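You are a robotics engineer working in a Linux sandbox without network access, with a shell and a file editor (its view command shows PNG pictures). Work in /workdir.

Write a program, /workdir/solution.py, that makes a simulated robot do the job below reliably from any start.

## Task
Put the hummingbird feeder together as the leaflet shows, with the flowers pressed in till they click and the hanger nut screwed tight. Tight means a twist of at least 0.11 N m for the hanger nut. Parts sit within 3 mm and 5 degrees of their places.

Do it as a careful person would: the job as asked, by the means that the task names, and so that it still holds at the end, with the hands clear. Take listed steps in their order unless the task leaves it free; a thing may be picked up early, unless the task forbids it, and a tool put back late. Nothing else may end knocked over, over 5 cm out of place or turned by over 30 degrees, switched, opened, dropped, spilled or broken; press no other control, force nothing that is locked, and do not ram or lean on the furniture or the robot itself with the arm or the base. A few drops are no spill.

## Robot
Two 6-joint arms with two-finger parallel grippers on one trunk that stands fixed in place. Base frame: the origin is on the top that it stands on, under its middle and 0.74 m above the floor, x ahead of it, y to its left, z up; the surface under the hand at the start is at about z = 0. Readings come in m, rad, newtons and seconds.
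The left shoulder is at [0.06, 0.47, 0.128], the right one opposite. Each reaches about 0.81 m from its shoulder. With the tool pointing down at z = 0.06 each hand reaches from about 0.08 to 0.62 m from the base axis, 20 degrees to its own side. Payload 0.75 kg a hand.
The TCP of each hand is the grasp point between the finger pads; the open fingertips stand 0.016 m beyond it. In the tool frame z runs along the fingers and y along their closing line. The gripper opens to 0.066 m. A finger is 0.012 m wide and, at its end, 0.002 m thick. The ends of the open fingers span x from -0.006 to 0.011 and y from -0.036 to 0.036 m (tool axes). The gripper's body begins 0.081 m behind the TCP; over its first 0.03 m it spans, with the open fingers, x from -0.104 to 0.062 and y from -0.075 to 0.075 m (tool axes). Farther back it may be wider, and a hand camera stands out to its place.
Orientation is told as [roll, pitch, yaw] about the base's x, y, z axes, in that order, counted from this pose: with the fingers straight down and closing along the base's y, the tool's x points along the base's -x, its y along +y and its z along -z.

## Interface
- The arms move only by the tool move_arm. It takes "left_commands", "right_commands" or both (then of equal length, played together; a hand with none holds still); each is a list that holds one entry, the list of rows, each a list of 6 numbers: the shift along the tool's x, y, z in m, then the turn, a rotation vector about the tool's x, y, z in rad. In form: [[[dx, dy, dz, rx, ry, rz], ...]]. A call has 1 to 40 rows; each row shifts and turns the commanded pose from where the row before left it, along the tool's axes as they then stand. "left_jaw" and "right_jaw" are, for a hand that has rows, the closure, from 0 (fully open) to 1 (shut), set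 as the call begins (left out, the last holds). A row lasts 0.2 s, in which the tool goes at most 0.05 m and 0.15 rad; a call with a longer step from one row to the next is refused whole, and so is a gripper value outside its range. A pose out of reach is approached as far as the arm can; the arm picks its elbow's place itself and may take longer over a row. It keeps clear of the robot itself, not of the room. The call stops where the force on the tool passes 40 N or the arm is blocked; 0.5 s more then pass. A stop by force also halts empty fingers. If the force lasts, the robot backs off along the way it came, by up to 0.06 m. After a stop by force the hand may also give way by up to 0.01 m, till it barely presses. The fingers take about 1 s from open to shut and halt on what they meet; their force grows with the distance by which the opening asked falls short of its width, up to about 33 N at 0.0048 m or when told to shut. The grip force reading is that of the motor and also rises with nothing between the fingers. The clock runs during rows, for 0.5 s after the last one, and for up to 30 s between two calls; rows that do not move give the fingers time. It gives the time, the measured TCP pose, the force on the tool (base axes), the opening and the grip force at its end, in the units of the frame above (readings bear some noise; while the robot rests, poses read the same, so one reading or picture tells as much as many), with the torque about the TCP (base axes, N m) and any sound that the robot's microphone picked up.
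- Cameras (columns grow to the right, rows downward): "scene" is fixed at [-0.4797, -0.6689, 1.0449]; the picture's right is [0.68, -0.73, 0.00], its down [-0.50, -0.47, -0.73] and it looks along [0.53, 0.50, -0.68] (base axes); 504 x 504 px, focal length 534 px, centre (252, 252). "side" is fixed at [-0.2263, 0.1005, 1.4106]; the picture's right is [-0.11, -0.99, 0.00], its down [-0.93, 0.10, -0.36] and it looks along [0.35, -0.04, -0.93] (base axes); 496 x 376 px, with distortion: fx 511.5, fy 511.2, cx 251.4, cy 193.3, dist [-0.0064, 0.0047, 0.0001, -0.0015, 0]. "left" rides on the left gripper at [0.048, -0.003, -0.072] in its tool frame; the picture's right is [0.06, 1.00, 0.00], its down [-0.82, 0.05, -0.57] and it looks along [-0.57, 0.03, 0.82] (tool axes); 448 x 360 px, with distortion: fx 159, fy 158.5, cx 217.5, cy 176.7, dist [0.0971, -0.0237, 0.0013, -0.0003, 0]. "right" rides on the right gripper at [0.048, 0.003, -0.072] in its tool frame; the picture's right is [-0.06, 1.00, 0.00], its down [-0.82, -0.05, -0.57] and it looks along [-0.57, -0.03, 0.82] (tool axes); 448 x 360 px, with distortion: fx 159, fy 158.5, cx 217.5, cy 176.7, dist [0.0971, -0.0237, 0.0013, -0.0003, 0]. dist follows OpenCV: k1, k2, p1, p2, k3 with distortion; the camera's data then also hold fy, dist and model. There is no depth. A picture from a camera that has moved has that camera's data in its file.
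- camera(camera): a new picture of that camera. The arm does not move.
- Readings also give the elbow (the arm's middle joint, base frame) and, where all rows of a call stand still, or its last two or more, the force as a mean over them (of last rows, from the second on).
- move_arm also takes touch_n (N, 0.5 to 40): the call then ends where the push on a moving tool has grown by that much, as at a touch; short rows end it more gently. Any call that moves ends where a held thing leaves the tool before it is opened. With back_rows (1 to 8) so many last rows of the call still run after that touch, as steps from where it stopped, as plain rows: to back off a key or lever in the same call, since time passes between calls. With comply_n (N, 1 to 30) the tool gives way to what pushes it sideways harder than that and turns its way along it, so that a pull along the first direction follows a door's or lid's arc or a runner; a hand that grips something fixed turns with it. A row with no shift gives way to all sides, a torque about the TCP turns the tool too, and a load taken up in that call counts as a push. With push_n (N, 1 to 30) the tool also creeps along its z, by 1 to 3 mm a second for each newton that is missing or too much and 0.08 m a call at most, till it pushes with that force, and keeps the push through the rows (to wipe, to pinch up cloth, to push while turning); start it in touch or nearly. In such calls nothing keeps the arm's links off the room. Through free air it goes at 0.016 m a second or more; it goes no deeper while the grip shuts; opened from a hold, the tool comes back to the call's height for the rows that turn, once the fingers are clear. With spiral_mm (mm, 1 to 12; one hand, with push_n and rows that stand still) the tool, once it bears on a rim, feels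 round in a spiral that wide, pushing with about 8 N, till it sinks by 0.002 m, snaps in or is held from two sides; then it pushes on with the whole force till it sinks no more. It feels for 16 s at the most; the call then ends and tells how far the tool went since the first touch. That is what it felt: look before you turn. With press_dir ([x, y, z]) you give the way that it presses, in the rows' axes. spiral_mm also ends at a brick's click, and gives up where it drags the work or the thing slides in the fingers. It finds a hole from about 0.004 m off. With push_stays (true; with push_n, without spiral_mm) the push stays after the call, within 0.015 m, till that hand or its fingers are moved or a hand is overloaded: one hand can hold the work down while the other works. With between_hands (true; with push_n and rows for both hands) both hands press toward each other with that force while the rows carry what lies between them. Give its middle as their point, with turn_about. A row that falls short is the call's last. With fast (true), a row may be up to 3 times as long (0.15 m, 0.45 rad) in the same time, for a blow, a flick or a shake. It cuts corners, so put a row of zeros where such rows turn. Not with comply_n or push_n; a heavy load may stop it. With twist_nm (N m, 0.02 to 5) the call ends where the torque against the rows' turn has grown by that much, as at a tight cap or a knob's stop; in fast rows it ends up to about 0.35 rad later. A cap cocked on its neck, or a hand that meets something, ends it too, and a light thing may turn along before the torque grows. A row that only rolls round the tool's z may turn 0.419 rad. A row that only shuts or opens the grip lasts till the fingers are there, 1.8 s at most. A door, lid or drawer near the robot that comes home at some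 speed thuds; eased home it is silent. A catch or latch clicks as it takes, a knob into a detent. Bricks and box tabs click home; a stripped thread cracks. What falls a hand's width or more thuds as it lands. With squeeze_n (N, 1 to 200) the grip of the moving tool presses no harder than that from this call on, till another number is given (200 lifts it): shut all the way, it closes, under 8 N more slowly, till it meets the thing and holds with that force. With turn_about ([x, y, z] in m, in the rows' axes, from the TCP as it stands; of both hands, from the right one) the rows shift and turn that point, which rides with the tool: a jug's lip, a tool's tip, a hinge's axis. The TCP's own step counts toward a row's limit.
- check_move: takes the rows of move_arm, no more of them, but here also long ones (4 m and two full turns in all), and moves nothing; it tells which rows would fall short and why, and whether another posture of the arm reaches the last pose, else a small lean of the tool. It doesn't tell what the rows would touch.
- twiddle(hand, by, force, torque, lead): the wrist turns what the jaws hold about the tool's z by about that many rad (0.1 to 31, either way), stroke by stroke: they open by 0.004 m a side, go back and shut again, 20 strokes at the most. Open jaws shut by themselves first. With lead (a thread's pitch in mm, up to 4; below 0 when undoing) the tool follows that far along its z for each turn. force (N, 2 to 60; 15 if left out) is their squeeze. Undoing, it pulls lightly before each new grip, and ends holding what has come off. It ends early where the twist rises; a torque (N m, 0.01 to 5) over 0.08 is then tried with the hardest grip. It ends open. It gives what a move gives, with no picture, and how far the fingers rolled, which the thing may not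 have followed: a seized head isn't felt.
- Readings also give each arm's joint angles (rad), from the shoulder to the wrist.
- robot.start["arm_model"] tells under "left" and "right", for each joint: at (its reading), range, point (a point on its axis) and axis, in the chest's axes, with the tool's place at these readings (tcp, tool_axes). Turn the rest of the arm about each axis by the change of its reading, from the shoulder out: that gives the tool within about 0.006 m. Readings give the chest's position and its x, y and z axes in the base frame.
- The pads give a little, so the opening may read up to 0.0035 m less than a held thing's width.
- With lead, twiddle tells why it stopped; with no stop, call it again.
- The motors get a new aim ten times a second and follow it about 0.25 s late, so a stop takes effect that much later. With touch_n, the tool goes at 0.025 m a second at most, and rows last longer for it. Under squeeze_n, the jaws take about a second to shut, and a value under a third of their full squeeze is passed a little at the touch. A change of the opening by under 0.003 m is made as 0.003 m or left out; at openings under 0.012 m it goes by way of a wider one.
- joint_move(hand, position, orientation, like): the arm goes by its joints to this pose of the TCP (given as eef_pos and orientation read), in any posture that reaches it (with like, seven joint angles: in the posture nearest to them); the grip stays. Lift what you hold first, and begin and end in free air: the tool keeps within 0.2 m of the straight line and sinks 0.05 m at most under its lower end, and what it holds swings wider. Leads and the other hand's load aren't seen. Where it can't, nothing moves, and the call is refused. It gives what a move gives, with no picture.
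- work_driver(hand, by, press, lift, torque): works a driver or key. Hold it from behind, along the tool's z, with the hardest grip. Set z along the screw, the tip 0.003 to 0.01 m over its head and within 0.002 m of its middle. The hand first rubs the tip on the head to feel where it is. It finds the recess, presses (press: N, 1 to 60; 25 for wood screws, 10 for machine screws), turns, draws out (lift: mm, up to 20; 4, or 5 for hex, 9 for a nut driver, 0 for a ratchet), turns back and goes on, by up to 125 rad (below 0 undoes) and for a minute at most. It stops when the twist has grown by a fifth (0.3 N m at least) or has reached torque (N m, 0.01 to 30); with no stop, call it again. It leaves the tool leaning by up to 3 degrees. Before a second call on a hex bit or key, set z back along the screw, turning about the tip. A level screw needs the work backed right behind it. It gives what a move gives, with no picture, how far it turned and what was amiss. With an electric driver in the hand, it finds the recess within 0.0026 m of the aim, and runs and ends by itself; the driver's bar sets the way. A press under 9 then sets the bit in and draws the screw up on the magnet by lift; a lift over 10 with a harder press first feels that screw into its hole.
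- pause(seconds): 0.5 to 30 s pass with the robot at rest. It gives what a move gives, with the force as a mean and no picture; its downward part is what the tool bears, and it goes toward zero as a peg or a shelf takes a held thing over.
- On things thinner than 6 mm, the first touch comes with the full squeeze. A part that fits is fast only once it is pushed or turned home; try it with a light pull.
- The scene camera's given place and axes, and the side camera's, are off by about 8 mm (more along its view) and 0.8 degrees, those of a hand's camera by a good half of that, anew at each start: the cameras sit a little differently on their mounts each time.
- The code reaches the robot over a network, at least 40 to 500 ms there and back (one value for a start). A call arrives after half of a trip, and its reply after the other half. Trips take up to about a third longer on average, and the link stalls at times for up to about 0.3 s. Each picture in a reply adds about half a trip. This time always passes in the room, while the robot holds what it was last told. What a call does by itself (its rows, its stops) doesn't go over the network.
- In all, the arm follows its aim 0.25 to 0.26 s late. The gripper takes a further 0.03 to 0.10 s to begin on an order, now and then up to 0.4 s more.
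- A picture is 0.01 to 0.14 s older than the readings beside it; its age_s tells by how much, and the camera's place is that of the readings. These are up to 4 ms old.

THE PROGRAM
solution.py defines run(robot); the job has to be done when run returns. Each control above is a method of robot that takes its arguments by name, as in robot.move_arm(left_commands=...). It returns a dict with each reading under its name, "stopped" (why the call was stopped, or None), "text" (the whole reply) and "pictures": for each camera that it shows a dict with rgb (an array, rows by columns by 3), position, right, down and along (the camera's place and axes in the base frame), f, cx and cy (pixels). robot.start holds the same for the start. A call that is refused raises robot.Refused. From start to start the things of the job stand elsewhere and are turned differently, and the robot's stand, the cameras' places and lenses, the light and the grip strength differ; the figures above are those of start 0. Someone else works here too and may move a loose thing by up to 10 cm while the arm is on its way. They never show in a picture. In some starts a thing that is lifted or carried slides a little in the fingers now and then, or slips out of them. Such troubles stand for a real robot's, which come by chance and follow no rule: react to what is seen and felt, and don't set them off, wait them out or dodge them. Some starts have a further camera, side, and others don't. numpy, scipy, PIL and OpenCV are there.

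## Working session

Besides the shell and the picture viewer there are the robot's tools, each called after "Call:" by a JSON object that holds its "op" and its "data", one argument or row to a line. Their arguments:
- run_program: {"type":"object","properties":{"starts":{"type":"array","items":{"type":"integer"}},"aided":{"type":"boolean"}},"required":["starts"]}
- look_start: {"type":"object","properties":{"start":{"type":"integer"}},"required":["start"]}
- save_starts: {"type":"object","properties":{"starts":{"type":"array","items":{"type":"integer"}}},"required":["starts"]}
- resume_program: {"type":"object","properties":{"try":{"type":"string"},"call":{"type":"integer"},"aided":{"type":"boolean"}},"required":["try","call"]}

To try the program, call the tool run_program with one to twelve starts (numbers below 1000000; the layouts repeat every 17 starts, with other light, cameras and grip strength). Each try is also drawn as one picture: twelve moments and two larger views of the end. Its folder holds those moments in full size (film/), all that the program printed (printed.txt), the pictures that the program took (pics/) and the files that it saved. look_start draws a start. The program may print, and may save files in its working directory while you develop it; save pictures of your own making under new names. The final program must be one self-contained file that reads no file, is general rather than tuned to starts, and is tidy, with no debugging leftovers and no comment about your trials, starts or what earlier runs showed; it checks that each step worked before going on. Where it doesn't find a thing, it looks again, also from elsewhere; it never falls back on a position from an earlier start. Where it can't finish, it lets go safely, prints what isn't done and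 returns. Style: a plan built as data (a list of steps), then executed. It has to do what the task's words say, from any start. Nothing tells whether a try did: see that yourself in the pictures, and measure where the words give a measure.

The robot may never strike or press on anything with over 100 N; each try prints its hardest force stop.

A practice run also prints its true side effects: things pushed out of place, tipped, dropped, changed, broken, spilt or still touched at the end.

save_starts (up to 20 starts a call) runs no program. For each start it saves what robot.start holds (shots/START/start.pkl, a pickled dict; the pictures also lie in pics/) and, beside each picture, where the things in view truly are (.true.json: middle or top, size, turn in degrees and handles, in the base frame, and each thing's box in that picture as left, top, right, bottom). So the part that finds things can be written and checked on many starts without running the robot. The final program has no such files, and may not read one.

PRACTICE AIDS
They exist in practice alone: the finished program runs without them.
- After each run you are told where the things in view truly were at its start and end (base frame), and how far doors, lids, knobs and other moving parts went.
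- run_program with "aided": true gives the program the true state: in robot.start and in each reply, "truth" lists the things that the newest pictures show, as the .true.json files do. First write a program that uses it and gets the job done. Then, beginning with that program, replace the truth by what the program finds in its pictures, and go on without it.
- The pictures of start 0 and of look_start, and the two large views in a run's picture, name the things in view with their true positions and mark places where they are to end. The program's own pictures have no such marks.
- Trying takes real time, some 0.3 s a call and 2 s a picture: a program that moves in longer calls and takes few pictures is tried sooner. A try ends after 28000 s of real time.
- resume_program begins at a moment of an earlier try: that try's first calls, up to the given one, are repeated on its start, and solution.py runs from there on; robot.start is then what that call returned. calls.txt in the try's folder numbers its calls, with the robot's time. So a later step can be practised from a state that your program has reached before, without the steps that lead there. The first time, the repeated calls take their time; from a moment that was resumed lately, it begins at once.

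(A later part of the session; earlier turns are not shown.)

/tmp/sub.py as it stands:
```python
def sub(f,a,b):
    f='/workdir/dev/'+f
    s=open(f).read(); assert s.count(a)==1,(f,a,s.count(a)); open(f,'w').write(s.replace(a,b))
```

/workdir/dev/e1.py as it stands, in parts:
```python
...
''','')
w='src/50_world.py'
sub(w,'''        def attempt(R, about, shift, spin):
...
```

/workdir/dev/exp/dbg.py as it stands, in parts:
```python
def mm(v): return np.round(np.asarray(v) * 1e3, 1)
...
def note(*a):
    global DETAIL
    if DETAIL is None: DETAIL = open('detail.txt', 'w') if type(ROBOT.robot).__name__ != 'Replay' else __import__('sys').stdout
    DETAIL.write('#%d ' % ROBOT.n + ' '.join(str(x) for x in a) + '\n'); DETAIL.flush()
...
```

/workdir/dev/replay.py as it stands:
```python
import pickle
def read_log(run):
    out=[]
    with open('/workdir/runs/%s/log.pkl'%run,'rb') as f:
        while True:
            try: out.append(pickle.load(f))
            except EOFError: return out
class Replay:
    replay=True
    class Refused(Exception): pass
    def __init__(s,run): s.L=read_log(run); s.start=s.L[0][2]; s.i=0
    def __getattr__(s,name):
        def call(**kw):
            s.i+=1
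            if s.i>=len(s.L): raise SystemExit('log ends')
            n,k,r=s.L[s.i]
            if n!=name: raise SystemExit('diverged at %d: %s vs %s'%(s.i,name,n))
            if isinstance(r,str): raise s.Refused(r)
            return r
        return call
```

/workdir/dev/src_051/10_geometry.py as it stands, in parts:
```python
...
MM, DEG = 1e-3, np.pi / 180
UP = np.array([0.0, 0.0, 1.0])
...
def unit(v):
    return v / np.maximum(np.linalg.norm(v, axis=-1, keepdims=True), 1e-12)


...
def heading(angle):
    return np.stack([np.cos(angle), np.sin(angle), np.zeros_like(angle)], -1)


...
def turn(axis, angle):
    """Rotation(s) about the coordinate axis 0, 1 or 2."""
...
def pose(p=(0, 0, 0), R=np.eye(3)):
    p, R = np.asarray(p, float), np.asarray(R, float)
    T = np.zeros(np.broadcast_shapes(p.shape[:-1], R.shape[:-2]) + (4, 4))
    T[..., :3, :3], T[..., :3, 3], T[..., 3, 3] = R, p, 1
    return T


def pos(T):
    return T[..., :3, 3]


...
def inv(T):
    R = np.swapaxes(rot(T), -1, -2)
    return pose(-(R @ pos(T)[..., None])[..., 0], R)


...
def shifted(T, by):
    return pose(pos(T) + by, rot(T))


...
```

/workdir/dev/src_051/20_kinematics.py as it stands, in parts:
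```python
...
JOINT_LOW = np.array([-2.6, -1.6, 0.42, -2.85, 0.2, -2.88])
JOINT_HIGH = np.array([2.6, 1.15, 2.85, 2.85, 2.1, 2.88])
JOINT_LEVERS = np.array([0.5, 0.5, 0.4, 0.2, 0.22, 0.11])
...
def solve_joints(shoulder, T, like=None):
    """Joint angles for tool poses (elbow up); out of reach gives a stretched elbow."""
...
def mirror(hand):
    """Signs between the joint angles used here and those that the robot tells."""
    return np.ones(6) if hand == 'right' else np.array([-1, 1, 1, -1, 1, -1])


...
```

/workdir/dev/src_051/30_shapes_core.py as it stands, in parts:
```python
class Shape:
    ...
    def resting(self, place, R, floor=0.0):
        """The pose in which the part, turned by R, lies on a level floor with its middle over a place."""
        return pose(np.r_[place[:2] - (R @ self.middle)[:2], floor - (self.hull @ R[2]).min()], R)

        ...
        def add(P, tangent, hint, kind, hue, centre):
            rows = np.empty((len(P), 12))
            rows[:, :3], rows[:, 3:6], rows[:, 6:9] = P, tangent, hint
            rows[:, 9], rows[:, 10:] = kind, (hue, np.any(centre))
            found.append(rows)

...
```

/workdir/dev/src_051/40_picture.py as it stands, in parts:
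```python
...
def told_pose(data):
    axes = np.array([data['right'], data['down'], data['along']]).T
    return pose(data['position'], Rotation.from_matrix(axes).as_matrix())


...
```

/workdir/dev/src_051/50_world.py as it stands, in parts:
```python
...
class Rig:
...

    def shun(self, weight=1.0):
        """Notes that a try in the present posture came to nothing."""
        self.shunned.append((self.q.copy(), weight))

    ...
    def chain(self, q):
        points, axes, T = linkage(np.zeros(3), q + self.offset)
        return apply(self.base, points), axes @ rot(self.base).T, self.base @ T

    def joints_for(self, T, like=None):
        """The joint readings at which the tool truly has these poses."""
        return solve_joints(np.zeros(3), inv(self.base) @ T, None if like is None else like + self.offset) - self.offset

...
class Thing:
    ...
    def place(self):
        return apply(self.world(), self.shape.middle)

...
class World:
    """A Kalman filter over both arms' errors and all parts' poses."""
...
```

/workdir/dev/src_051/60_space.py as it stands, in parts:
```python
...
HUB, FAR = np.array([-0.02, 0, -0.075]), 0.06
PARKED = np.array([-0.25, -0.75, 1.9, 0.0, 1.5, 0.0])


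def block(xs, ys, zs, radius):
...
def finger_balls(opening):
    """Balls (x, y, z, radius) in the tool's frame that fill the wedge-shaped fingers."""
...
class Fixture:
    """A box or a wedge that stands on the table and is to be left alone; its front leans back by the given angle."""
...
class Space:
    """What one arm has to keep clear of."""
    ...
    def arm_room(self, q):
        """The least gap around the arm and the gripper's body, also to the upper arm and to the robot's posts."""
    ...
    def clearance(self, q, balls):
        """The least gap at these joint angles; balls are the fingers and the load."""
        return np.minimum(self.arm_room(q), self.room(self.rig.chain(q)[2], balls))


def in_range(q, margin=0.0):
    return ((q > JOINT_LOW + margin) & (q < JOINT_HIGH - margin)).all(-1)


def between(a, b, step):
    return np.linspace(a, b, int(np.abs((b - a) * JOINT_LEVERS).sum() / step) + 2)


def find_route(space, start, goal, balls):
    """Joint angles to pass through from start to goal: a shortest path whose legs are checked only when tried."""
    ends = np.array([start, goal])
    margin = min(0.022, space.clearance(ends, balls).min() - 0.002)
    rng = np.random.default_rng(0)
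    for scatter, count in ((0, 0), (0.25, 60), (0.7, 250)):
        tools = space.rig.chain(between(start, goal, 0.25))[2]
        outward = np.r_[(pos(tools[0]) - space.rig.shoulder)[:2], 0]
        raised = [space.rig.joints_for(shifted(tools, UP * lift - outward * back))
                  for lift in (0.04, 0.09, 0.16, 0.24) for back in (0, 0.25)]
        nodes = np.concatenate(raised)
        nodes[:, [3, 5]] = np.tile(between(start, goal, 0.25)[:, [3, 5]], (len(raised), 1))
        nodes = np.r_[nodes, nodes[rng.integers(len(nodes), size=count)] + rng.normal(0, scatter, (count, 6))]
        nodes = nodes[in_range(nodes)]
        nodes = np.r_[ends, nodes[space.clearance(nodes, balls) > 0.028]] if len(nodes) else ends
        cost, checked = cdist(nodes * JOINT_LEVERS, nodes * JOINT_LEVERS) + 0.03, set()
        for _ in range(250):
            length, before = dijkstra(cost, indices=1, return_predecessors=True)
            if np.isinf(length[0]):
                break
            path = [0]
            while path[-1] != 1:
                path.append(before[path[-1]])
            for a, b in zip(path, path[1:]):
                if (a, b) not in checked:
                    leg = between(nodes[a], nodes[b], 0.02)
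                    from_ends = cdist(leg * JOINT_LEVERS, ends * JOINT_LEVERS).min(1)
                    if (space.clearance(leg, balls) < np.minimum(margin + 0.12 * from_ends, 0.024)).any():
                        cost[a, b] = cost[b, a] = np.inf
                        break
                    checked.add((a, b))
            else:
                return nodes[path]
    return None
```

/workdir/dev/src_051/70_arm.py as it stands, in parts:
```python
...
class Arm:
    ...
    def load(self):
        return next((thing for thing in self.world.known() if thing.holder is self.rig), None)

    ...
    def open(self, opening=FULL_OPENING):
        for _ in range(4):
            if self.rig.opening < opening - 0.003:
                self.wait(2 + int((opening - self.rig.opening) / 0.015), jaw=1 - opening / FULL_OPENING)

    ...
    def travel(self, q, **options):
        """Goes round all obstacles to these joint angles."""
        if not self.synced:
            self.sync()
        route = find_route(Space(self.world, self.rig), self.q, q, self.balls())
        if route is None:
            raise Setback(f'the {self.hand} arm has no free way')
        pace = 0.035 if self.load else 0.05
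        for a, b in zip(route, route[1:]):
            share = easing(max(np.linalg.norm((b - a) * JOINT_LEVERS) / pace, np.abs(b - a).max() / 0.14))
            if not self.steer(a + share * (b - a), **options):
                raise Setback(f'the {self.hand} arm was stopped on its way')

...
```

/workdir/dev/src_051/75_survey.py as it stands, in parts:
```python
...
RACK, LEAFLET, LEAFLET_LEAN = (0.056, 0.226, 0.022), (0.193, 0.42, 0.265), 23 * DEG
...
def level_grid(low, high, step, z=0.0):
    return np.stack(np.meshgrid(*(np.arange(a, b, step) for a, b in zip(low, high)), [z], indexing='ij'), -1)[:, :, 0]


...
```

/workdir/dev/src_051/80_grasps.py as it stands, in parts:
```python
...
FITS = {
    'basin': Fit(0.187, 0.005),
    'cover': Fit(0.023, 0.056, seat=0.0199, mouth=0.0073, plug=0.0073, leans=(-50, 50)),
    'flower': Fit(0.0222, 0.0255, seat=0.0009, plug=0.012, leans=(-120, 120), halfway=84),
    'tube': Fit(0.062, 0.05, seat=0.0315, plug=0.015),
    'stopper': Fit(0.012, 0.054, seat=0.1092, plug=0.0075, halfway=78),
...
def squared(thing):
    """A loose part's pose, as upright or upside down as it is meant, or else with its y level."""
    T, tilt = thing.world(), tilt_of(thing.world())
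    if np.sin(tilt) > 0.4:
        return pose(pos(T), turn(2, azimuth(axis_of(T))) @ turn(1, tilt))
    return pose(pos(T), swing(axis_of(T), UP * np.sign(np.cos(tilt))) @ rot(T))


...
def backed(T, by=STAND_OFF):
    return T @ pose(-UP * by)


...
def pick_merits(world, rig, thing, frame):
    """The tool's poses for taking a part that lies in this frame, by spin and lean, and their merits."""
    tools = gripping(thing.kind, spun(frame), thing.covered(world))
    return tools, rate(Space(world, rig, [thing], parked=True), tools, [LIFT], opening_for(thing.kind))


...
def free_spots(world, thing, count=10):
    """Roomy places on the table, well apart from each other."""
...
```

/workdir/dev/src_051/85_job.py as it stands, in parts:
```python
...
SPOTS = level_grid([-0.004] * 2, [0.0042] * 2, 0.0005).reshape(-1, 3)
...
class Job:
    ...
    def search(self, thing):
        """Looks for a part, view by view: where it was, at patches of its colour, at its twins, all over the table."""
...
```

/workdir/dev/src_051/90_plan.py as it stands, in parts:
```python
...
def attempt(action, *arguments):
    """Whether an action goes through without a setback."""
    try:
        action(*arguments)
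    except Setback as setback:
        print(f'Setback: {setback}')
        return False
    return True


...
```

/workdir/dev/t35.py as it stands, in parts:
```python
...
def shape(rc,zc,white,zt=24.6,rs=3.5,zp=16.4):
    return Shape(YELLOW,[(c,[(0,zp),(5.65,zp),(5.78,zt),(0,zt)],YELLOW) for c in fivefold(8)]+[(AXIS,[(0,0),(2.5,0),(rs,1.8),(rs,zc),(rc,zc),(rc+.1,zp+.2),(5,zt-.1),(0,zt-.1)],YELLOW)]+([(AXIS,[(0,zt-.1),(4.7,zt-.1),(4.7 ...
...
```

```bash
cd /workdir/dev; sed -n 1,140p src/80_grasps.py
```

```text
# ---------------------------------------------------------------- choosing grasps

SPINS, LEANS = np.arange(30) * 12 * DEG, np.arange(-30, 30) * 6 * DEG
SKEWS = np.array([0, 12, -12, 24, -24, 40, -40, 65, -65, 90]) * DEG
STAND_OFF, LIFT = 0.045, 0.045
ROD_TOP, THREAD = SHAPES['basin'].height, 0.018
NUT_HOME, PITCH = 0.182, 0.001
EASY = 2.45
HOPELESS = 2.2  # the distaste at which a posture isn't tried again


@dataclass
class Fit:
    """How a part is gripped and fitted, in m along its axis: the height of the grip, of its seat and of its bore's
    mouth, and how deep it plugs into the part below. In degrees: the hand's leans from that axis, and the tilt at
    which the part is set down halfway when it has to be turned over."""
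    grip: float
    width: float
    seat: float = 0.0
    mouth: float = 0.0
    plug: float = 0.0
    leans: tuple = (-56, 48)
    halfway: float = 90


FITS = {
    'basin': Fit(0.187, 0.005),
    'cover': Fit(0.023, 0.056, seat=0.0199, mouth=0.0073, plug=0.0073, leans=(-50, 50)),
    'flower': Fit(0.0222, 0.0255, seat=0.0009, plug=0.012, leans=(-120, 120), halfway=84),
    'tube': Fit(0.062, 0.05, seat=0.0315, plug=0.015),
    'stopper': Fit(0.012, 0.054, seat=0.1092, plug=0.0075, halfway=78),
    'shade': Fit(0.033, 0.0273, seat=0.119, mouth=0.007, leans=(-50, 50)),
    'moat': Fit(0.012, 0.0435, seat=0.16),
    'nut': Fit(0.01, 0.0277, seat=0.1878, plug=0.007, leans=(-1, 1)),
}


def tilt_of(T):
    return angle_between(axis_of(T), UP)


def squared(thing):
    """A loose part's pose, as upright or upside down as it is meant, or else with its y level."""
    T, tilt = thing.world(), tilt_of(thing.world())
    if np.sin(tilt) > 0.4:
        return pose(pos(T), turn(2, azimuth(axis_of(T))) @ turn(1, tilt))
    return pose(pos(T), swing(axis_of(T), UP * np.sign(np.cos(tilt))) @ rot(T))


def gripping(kind, frames, covered=0.0):
    """The tool's poses, by frame of the part and by lean from its axis; the fingertips stay off what it lies on,
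    and above the height up to which it is covered."""
    R = rot(frames)[:, None] @ tool_axes(0, LEANS)
    tools = pose(apply(frames, UP * FITS[kind].grip)[:, None] - R @ (PAD * [kind != 'nut', 1, 1]), R)
    lowest = apply(tools, FINGER_ENDS)[..., 2].min(-1)
    floor = apply(frames, SHAPES[kind].hull)[..., 2].min(-1) + covered
    floor += np.where(floor > 0.01, 0.0028, 0.0015)
    return shifted(tools, UP * np.maximum(floor[:, None] - lowest, 0)[..., None])


def spun(T):
    return T @ pose(R=turn(2, SPINS))


def backed(T, by=STAND_OFF):
    return T @ pose(-UP * by)


def opening_for(kind, play=0.012):
    return min(FITS[kind].width + play, FULL_OPENING)


def widest_opening(space, kind, T):
    """How far the fingers can open for a part on their way to a pose."""
    path = np.array([backed(T, by) for by in (0, 0.015, 0.03)])
    openings = [opening_for(kind, play) for play in (0.022, 0.017)]
    free = (wide for wide in openings if space.room(path, finger_balls(wide), table=False).min() > 0.004)
    return next(free, opening_for(kind))


def rate(space, tools, heights, opening, usable=True, margin=1.0):
    """How good tool poses are to come down to from these heights and to back out of: up to 3, or -inf if they won't do.
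    A camera under the fingers sees the work edge on, which counts against a pose."""
    pitch = np.arctan2(tools[..., 2, 0], -tools[..., 2, 2])
    usable = usable & (np.abs(tools[..., 2, 1]) < 0.35 - 0.2 * margin) & (np.abs(pitch) < (68 - 11 * margin) * DEG)
    merit = np.full(usable.shape, -np.inf)
    T = tools[usable]
    path = np.stack([backed(T), T] + [shifted(T, UP * height) for height in heights], 1)
    q = space.rig.joints_for(path)
    reached = in_range(q, 0.04 * margin - 0.01).all(1) & (np.abs(np.diff(q, axis=1)) < 1.2).all((1, 2))
    reached &= space.rig.distaste(q).max(1) < HOPELESS
    usable[usable], q, path = reached, q[reached], path[reached]
    if len(q):
        body, fingers = space.arm_room(q).min(1), space.room(path, finger_balls(opening), table=False).min(1)
        ease = ramp(np.minimum(q - JOINT_LOW, JOINT_HIGH - q).min(1), 0, [0.3, 0.3, 0.4, 0.2, 0.5, 0.2]).prod(-1)
        merit[usable] = np.where((body > 0.006 * margin) & (fingers > 0.004 * margin),
                                 ramp(body, 0, 0.02) ** 0.5 + ramp(fingers, 0, 0.014) ** 0.5 + ease ** 0.5, -np.inf)
    return merit - 0.6 * ramp(-pitch, 0, 50 * DEG)


@dataclass
class Seat:
    """Poses in which a part may be let go, how far above them it starts to come down, and what counts against each."""
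    frames: np.ndarray
    rise: float
    final: bool = True
    costs: np.ndarray = 0.0

    def rate(self, space, kind, tools, usable=True, margin=1.0):
        heights = np.linspace(0, self.rise, 2 + int(self.rise / 0.035))[1:]
        return rate(space, tools, heights, opening_for(kind), usable, margin)

    def merits(self, world, rig, thing):
        """The merits of putting a part here, by its grasp's spin and lean; the cover keeps its turn to the basin."""
        low, high = np.array(FITS[thing.kind].leans) * DEG
        merit = self.rate(Space(world, rig, [thing], parked=True), thing.kind, gripping(thing.kind, self.frames),
                          (LEANS > low) & (LEANS < high) | (not self.final))
        period = len(SPINS) // 5 if thing.kind == 'cover' and self.final else 1
        return np.tile(merit.reshape(-1, period, len(LEANS)).max(0), (len(SPINS) // period, 1))


@dataclass
class Shift:
    """A move of the whole feeder, hung from its rod: a shift over the table and a turn."""
    by: np.ndarray
    spin: float
    rise = 0.02

    def motions(self, centre, shares):
        return pose(centre + shares * self.by, turn(2, shares[:, 0] * self.spin)) @ pose(-centre)

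    def merits(self, world, rig, basin):
        motions = self.motions(basin.place(), np.linspace(0, 1, 7)[:, None])
        tools = motions[:, None, None] @ gripping('basin', spun(squared(basin)), basin.covered(world))
        smooth = (np.abs(np.diff(rig.joints_for(tools), axis=0)) < 0.9).all((0, -1))
        space = Space(world, rig, basin.with_riders(world), parked=True)
        room = space.room(motions @ basin.world(), filling(basin.shape), table=False)
        free = room.min() > min(room[0] - 0.002, 0.015)
        return rate(space, tools, [self.rise], opening_for('basin'), smooth & free).min(0)
```

```bash
cd /workdir/dev; cat > t90.py <<'E'
from sn import *
import json
def world_from(start,places):
    st=pickle.load(open('/workdir/shots/%d/start.pkl'%start,'rb')); W=World(st)
    for r in W.rigs.values(): r.q=PARKED*mirror(r.hand)
    return W,st
def build177():
    W,st=world_from(7,None)
    b=W['basin']; b.known=True; b.local=pose([0.336,0.077,0],turn(2,-169*DEG))
    for k in('cover','tube','stopper','shade','moat'):
        t=W[k]; t.known=True; t.holder=b; t.local=pose(UP*FITS[k].seat)
    n=W['nut']; n.known=True; n.local=pose([0.104,0.136,0])
    W.fixtures['rack']=Fixture(pose([0.202,-0.173,0],turn(2,15*DEG)),*RACK)
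    W.fixtures['leaflet']=Fixture(pose([0.644,0.142,0],turn(2,2*DEG)),*LEAFLET,LEAFLET_LEAN)
    rig=W.rigs['right']; qs=[]
    for f in sorted(glob.glob('/workdir/runs/052_start177/pics/*_right.json'))[-4:]:
        T=told_pose(json.load(open(f)))@inv(rig.mount); qs.append(solve_joints(rig.shoulder,T))
    rig.q=qs[-1]; rig.opening=0.04
    return W,rig,qs
if __name__=='__main__':
    W,rig,qs=build177(); S=Space(W,rig); balls=finger_balls(0.04)
    for q in qs: print(q.round(2),mm(pos(rig.chain(q)[2])),mm(S.clearance(q,balls)),mm(S.arm_room(q)))
    import time
    rng=np.random.default_rng(1)
    for k in range(12):
        rig.offset=rng.normal(0,0.012,6)*(k>0); S=Space(W,rig); t=time.time(); r=find_route(S,rig.q,PARKED*mirror('right'),balls)
        print(k,mm(S.clearance(rig.q,balls)),None if r is None else len(r),'%.1fs'%(time.time()-t))
E
python3 t90.py
```

```text
[-0.37  0.23  2.08  0.49  1.34  0.73] [ 341.6 -482.3   47.2] 31.0 60.0
[-0.26  0.17  2.09  0.46  1.37  0.73] [ 334.8 -451.8   62.2] 46.0 60.0
[ 1.28  0.71  1.34  1.02  0.88 -1.71] [100.4 126.5  51.2] 4.0 28.8
[ 1.21  0.69  1.43  1.07  0.92 -1.82] [125.  100.1  35.9] 17.5 27.1
0 17.5 3 1.3s
1 13.0 3 0.3s
2 21.2 None 2.2s
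3 19.7 3 1.5s
4 5.2 None 2.0s
5 7.3 3 0.1s
6 16.4 None 2.0s
7 19.8 None 2.0s
8 9.7 3 0.1s
9 14.7 3 0.1s
10 17.6 3 1.5s
11 14.3 3 0.1s
```

```bash
cd /workdir/dev; python3 - <<'E'
from sub import sub
f='src/60_space.py'
sub(f,'''def find_route(space, start, goal, balls):
    """Joint angles to pass through from start to goal: a shortest path whose legs are checked only when tried."""
    ends = np.array([start, goal])
    margin = min(0.022, space.clearance(ends, balls).min() - 0.002)
    rng = np.random.default_rng(0)
    for scatter, count in ((0, 0), (0.25, 60), (0.7, 250)):
        tools = space.rig.chain(between(start, goal, 0.25))[2]
        outward = np.r_[(pos(tools[0]) - space.rig.shoulder)[:2], 0]
        raised = [space.rig.joints_for(shifted(tools, UP * lift - outward * back))
                  for lift in (0.04, 0.09, 0.16, 0.24) for back in (0, 0.25)]
        nodes = np.concatenate(raised)
        nodes[:, [3, 5]] = np.tile(between(start, goal, 0.25)[:, [3, 5]], (len(raised), 1))
        nodes = np.r_[nodes, nodes[rng.integers(len(nodes), size=count)] + rng.normal(0, scatter, (count, 6))]
        nodes = nodes[in_range(nodes)]
        nodes = np.r_[ends, nodes[space.clearance(nodes, balls) > 0.028]] if len(nodes) else ends
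        cost, checked = cdist(nodes * JOINT_LEVERS, nodes * JOINT_LEVERS) + 0.03, set()
        for _ in range(250):
            length, before = dijkstra(cost, indices=1, return_predecessors=True)
            if np.isinf(length[0]):
                break
            path = [0]
            while path[-1] != 1:
                path.append(before[path[-1]])
            for a, b in zip(path, path[1:]):
                if (a, b) not in checked:
                    leg = between(nodes[a], nodes[b], 0.02)
                    from_ends = cdist(leg * JOINT_LEVERS, ends * JOINT_LEVERS).min(1)
                    if (space.clearance(leg, balls) < np.minimum(margin + 0.12 * from_ends, 0.024)).any():
                        cost[a, b] = cost[b, a] = np.inf
                        break
                    checked.add((a, b))
            else:
                return nodes[path]
    return None
''','''def way_out(space, q, balls):
    """Joint angles that lead out of a tight spot in short steps, each to more room or higher up."""
    steps = [q]
    while len(steps) < 16:
        near = np.clip(steps[-1] + 0.03 * unit(RANDOM.normal(size=(60, 6))) / JOINT_LEVERS, JOINT_LOW, JOINT_HIGH)
        height = np.minimum(pos(space.rig.chain(near)[2])[:, 2], 0.35)
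        steps.append(near[np.argmax(np.minimum(space.clearance(near, balls), 0.04) + 0.25 * height)])
    return np.array(steps[1:])


def waypoints(space, ends, balls, scatter, count):
    """Roomy joint angles over the straight way between two ends, and a number of others strewn about these."""
    straight = between(*ends, 0.25)
    tools = space.rig.chain(straight)[2]
    outward = np.r_[(pos(tools[0]) - space.rig.shoulder)[:2], 0]
    raised = [space.rig.joints_for(shifted(tools, UP * lift - outward * back))
              for lift in (0.04, 0.09, 0.16, 0.24) for back in (0, 0.25)]
    nodes = np.concatenate(raised)
    nodes[:, [3, 5]] = np.tile(straight[:, [3, 5]], (len(raised), 1))
    nodes = np.r_[nodes, RANDOM.choice(nodes, count) + RANDOM.normal(0, scatter, (count, 6))]
    return nodes[in_range(nodes) & (space.clearance(nodes, balls) > 0.028)]


def shortest_path(nodes, passable):
    """The shortest way from the first node to the second; its legs are checked only when they are tried."""
    cost, checked = cdist(nodes * JOINT_LEVERS, nodes * JOINT_LEVERS) + 0.03, set()
    for _ in range(250):
        length, before = dijkstra(cost, indices=1, return_predecessors=True)
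        if np.isinf(length[0]):
            break
        path = [0]
        while path[-1] != 1:
            path.append(before[path[-1]])
        for a, b in zip(path, path[1:]):
            if (a, b) not in checked and not passable(between(nodes[a], nodes[b], 0.02)):
                cost[a, b] = cost[b, a] = np.inf
                break
            checked.add((a, b))
        else:
            return nodes[path]
    return None


def find_route(space, start, goal, balls):
    """Joint angles to pass through from start to goal, by ever wider searches and at last through narrower gaps."""
    ends = np.array([start, goal])
    margin = min(0.022, space.clearance(ends, balls).min() - 0.002)
    for scatter, count, gap in ((0, 0, 0.024), (0.25, 60, 0.024), (0.7, 250, 0.024), (0.4, 100, 0.014)):
        def passable(leg):
            from_ends = cdist(leg * JOINT_LEVERS, ends * JOINT_LEVERS).min(1)
            return (space.clearance(leg, balls) >= np.minimum(margin + 5 * gap * from_ends, gap)).all()

        exits = [way_out(space, end, balls) for end in ends if count]
        route = shortest_path(np.concatenate([ends, waypoints(space, ends, balls, scatter, count), *exits]), passable)
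        if route is not None:
            return route
    return None
''')
sub(f,"PARKED = np.array([-0.25, -0.75, 1.9, 0.0, 1.5, 0.0])\n","PARKED = np.array([-0.25, -0.75, 1.9, 0.0, 1.5, 0.0])\nRANDOM = np.random.default_rng(0)\n")
sub('src/50_world.py','''    def shun(self, weight=1.0):
        """Notes that a try in the present posture came to nothing."""
        self.shunned.append((self.q.copy(), weight))''','''    def shun(self, weight=1.0, q=None):
        """Notes that a try in some posture, or in the present one, came to nothing."""
        self.shunned.append(((self.q if q is None else q).copy(), weight))''')
sub('src/70_arm.py','''        if route is None:
''','''        if route is None:
            self.rig.shun(1.2, q)
''')
E
python3 t90.py
cat > t91.py <<'E'
from t90 import *
import time,sys
rng=np.random.default_rng(5); res=[]
for trial in range(int(sys.argv[1])):
    W,rig,qs=build177(); hand=('left','right')[trial%2]; rig=W.rigs[hand]
    for r in W.rigs.values(): r.q=PARKED*mirror(r.hand)
    W['basin'].local=pose([rng.uniform(.24,.42),rng.uniform(-.15,.15),0]); nut=W['nut']
    spots=free_spots(W,nut); spot=spots[rng.integers(len(spots))]
    if rng.random()<.3: spot=W['basin'].place()*[1,1,0]+heading(rng.uniform(0,6.28))*rng.uniform(.11,.2)
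    nut.local=nut.shape.resting(spot,turn(2,rng.uniform(0,6.28))@nut.shape.rests[rng.integers(2)])
    tools,merit=pick_merits(W,rig,nut,squared(nut)); ok=np.argwhere(np.isfinite(merit))
    if not len(ok): continue
    S=Space(W,rig); balls=finger_balls(0.04)
    Q=np.array([rig.joints_for(backed(tools[tuple(k)])) for k in ok[rng.permutation(len(ok))[:6]]])
    # the pose whose straight way home is worst
    q=Q[np.argmin([S.clearance(between(a,PARKED*mirror(hand),0.03),balls).min() for a in Q])]
    for a,b in((q,PARKED*mirror(hand)),(PARKED*mirror(hand),q)):
        t=time.time(); r=find_route(S,a,b,balls); dt=time.time()-t
        if r is None: res.append((0,dt,np.nan,np.nan,np.nan)); print('none',trial,hand,mm(S.clearance(q,balls)),flush=True)
        else: res.append((1,dt,len(r),np.linalg.norm(np.diff(r,axis=0)*JOINT_LEVERS,axis=1).sum(),min(S.clearance(between(x,y,.005),balls).min() for x,y in zip(r,r[1:]))-min(S.clearance(q,balls),0.02)))
R=np.array(res); print(len(R),'failed',int((R[:,0]==0).sum()),'time mean %.2f max %.1f'%(R[:,1].mean(),R[:,1].max()),'legs',np.nanmean(R[:,2]).round(2),np.nanmax(R[:,2]),'len',np.nanmean(R[:,3]).round(2),np.nanmax(R[:,3]).round(2),'worst loss mm',mm(np.sort(R[:,4])[:5]))
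E
(SRC=src_051 python3 t91.py 300 > /tmp/old.txt 2>&1 &) ; python3 t91.py 300; sleep 20; cat /tmp/old.txt | tail -25
```

```text
[-0.37  0.23  2.08  0.49  1.34  0.73] [ 341.6 -482.3   47.2] 31.0 60.0
[-0.26  0.17  2.09  0.46  1.37  0.73] [ 334.8 -451.8   62.2] 46.0 60.0
[ 1.28  0.71  1.34  1.02  0.88 -1.71] [100.4 126.5  51.2] 4.0 28.8
[ 1.21  0.69  1.43  1.07  0.92 -1.82] [125.  100.1  35.9] 17.5 27.1
0 17.5 4 1.0s
1 13.0 3 0.3s
2 21.2 3 3.5s
3 19.7 4 0.9s
4 5.2 3 0.8s
5 7.3 3 0.1s
6 16.4 4 1.0s
7 19.8 4 1.0s
8 9.7 3 0.1s
9 14.7 3 0.1s
10 17.6 3 0.8s
11 14.3 3 0.1s
494 failed 0 time mean 0.16 max 1.8 legs 2.6 4.0 len 1.06 1.49 worst loss mm [-1.2 -0.4 -0.4 -0.4 -0.3]
none 25 right 17.2
none 104 left 14.9
494 failed 2 time mean 0.17 max 2.3 legs 2.59 4.0 len 1.06 1.84 worst loss mm [-1.2 -1.1 -0.4 -0.4 -0.4]
```

```bash
cd /workdir/dev; cat > t92.py <<'E'
from sn import *
def policy(prior,miss=0.85,w=0.0015,S=SPOTS):
    C=np.exp(-(cdist(S[:,:2],S[:,:2])/w)**2); P=prior(np.linalg.norm(S,axis=1))
    def f(m):
        ch=P*(1-miss*np.exp(-(cdist(S[:,:2],m[:,:2])/w)**2)).prod(1); return S[(ch@C).argmax()]
    return f
S5=level_grid([-0.005]*2,[0.0052]*2,0.0005).reshape(-1,3)
pol={'now':policy(lambda r:np.exp(-(r/.0024)**2)),'.003':policy(lambda r:np.exp(-(r/.003)**2)),'exp2':policy(lambda r:np.exp(-r/.002),S=S5),'exp2.5':policy(lambda r:np.exp(-r/.0025),S=S5)}
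rng=np.random.default_rng(0)
for name,f in pol.items():
    m=np.zeros((0,3))
    for k in range(12): m=np.r_[m,[f(m)]]
    print(name,mm(np.linalg.norm(m,axis=1)))
    for catch in(1.0,1.6):
      out=[]
      for bias in(0.5,1,1.5,2,2.5,3,3.5,4):
        n=[]
        for t in range(120):
            hole=heading(rng.uniform(0,6.28))*bias*MM; m=np.zeros((0,3))
            for k in range(1,14):
                p=f(m)+np.r_[rng.normal(0,.0006,2),0]
                if np.linalg.norm(p-hole)<catch*MM: break
                m=np.r_[m,[p+np.r_[rng.normal(0,.0003,2),0]]]
            n.append(k)
        n=np.array(n); out.append('%.1f:%.1f/%d%%'%(bias,n.mean(),100*(n>12).mean()))
      print('   catch',catch,' '.join(out))
E
python3 t92.py; cd ../runs; python3 - <<'E'
import glob,re,collections
H=collections.defaultdict(list)
for f in glob.glob('0[45][0-9]_*/detail.txt'):
    if int(f[:3])<44: continue
    n=0;prev=None
    for l in open(f):
        m=re.search(r'PECK (\w+) aim \[(.*?)\] got \[(.*?)\] (True|False)',l)
        if m:
            n+=1
            if m[4]=='True':
                g=[float(x) for x in m[3].split()]; H[m[1]].append((n,(g[0]**2+g[1]**2)**.5)); n=0
        elif 'SETBACK' in l or 'APPROACH' in l or 'LEFT' in l:
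            if 'go in' in l: H['fail'].append((n,0))
            n=0
for k,v in H.items(): print(k,len(v),sorted(collections.Counter(a for a,b in v).items()))
import numpy as np
print(np.quantile([b for a,b in H['flower']],[.5,.8,.9,.95,.98,.99,1]).round(1))
E
```

```text
now [0.  0.5 1.5 1.8 2.1 2.2 2.1 2.1 2.7 2.5 2.5 2.9]
   catch 1.0 0.5:1.9/4% 1.0:3.2/5% 1.5:5.0/13% 2.0:6.9/15% 2.5:8.3/26% 3.0:11.1/55% 3.5:12.0/75% 4.0:12.8/95%
   catch 1.6 0.5:1.1/0% 1.0:1.2/0% 1.5:1.7/0% 2.0:2.9/0% 2.5:5.0/1% 3.0:7.0/3% 3.5:8.9/20% 4.0:11.7/62%
.003 [0.  1.4 1.8 2.1 2.1 2.5 2.7 2.5 2.5 2.7 2.9 3.2]
   catch 1.0 0.5:2.6/8% 1.0:3.7/14% 1.5:5.4/20% 2.0:7.1/20% 2.5:7.9/24% 3.0:10.1/40% 3.5:11.4/64% 4.0:12.3/82%
   catch 1.6 0.5:1.1/0% 1.0:1.3/0% 1.5:1.8/0% 2.0:2.9/0% 2.5:4.8/1% 3.0:6.3/5% 3.5:9.1/23% 4.0:11.0/46%
exp2 [0.  1.  1.5 2.5 2.5 2.5 2.9 3.2 3.2 3.2 3.4 3.5]
   catch 1.0 0.5:3.6/16% 1.0:4.0/13% 1.5:6.1/28% 2.0:7.5/33% 2.5:8.7/38% 3.0:10.1/50% 3.5:10.8/53% 4.0:12.1/72%
   catch 1.6 0.5:1.1/0% 1.0:1.4/0% 1.5:1.6/0% 2.0:3.0/0% 2.5:4.5/2% 3.0:6.4/5% 3.5:8.3/12% 4.0:10.2/27%
exp2.5 [0.  1.5 2.  2.5 2.5 2.9 3.2 3.2 3.2 3.8 3.5 3.5]
   catch 1.0 0.5:3.4/15% 1.0:4.2/21% 1.5:7.1/39% 2.0:8.3/41% 2.5:8.6/38% 3.0:9.6/47% 3.5:10.7/52% 4.0:11.7/65%
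   catch 1.6 0.5:1.2/0% 1.0:1.4/0% 1.5:1.7/0% 2.0:3.5/1% 2.5:4.4/0% 3.0:6.0/3% 3.5:7.6/12% 4.0:9.5/30%
cover 179 [(1, 159), (2, 5), (3, 8), (4, 5), (5, 2)]
flower 297 [(1, 251), (2, 27), (3, 10), (4, 1), (5, 1), (6, 2), (7, 1), (9, 2), (10, 2)]
tube 59 [(1, 56), (2, 2), (3, 1)]
stopper 174 [(1, 174)]
shade 116 [(1, 116)]
moat 116 [(1, 115), (2, 1)]
nut 57 [(2, 54), (3, 2), (7, 1)]
fail 10 [(12, 10)]
[0.9 1.4 1.7 2.  2.3 2.8 3.6]
```

```bash
cd /workdir/dev; python3 - <<'E'
from sub import sub
sub('src/90_plan.py','''    """Whether an action goes through without a setback."""
    try:
        action(*arguments)
    except Setback as setback:''','''    """Whether an action goes through without a setback; a fit that breaks down counts as one."""
    try:
        action(*arguments)
    except (Setback, ValueError) as setback:''')
E
cat >> exp/dbg.py <<'E'
_way_out = way_out
def way_out(space, q, balls):
    note('WAYOUT', space.rig.hand, q.round(2)); return _way_out(space, q, balls)
E
python3 build.py full
```

```text
2680 lines
```

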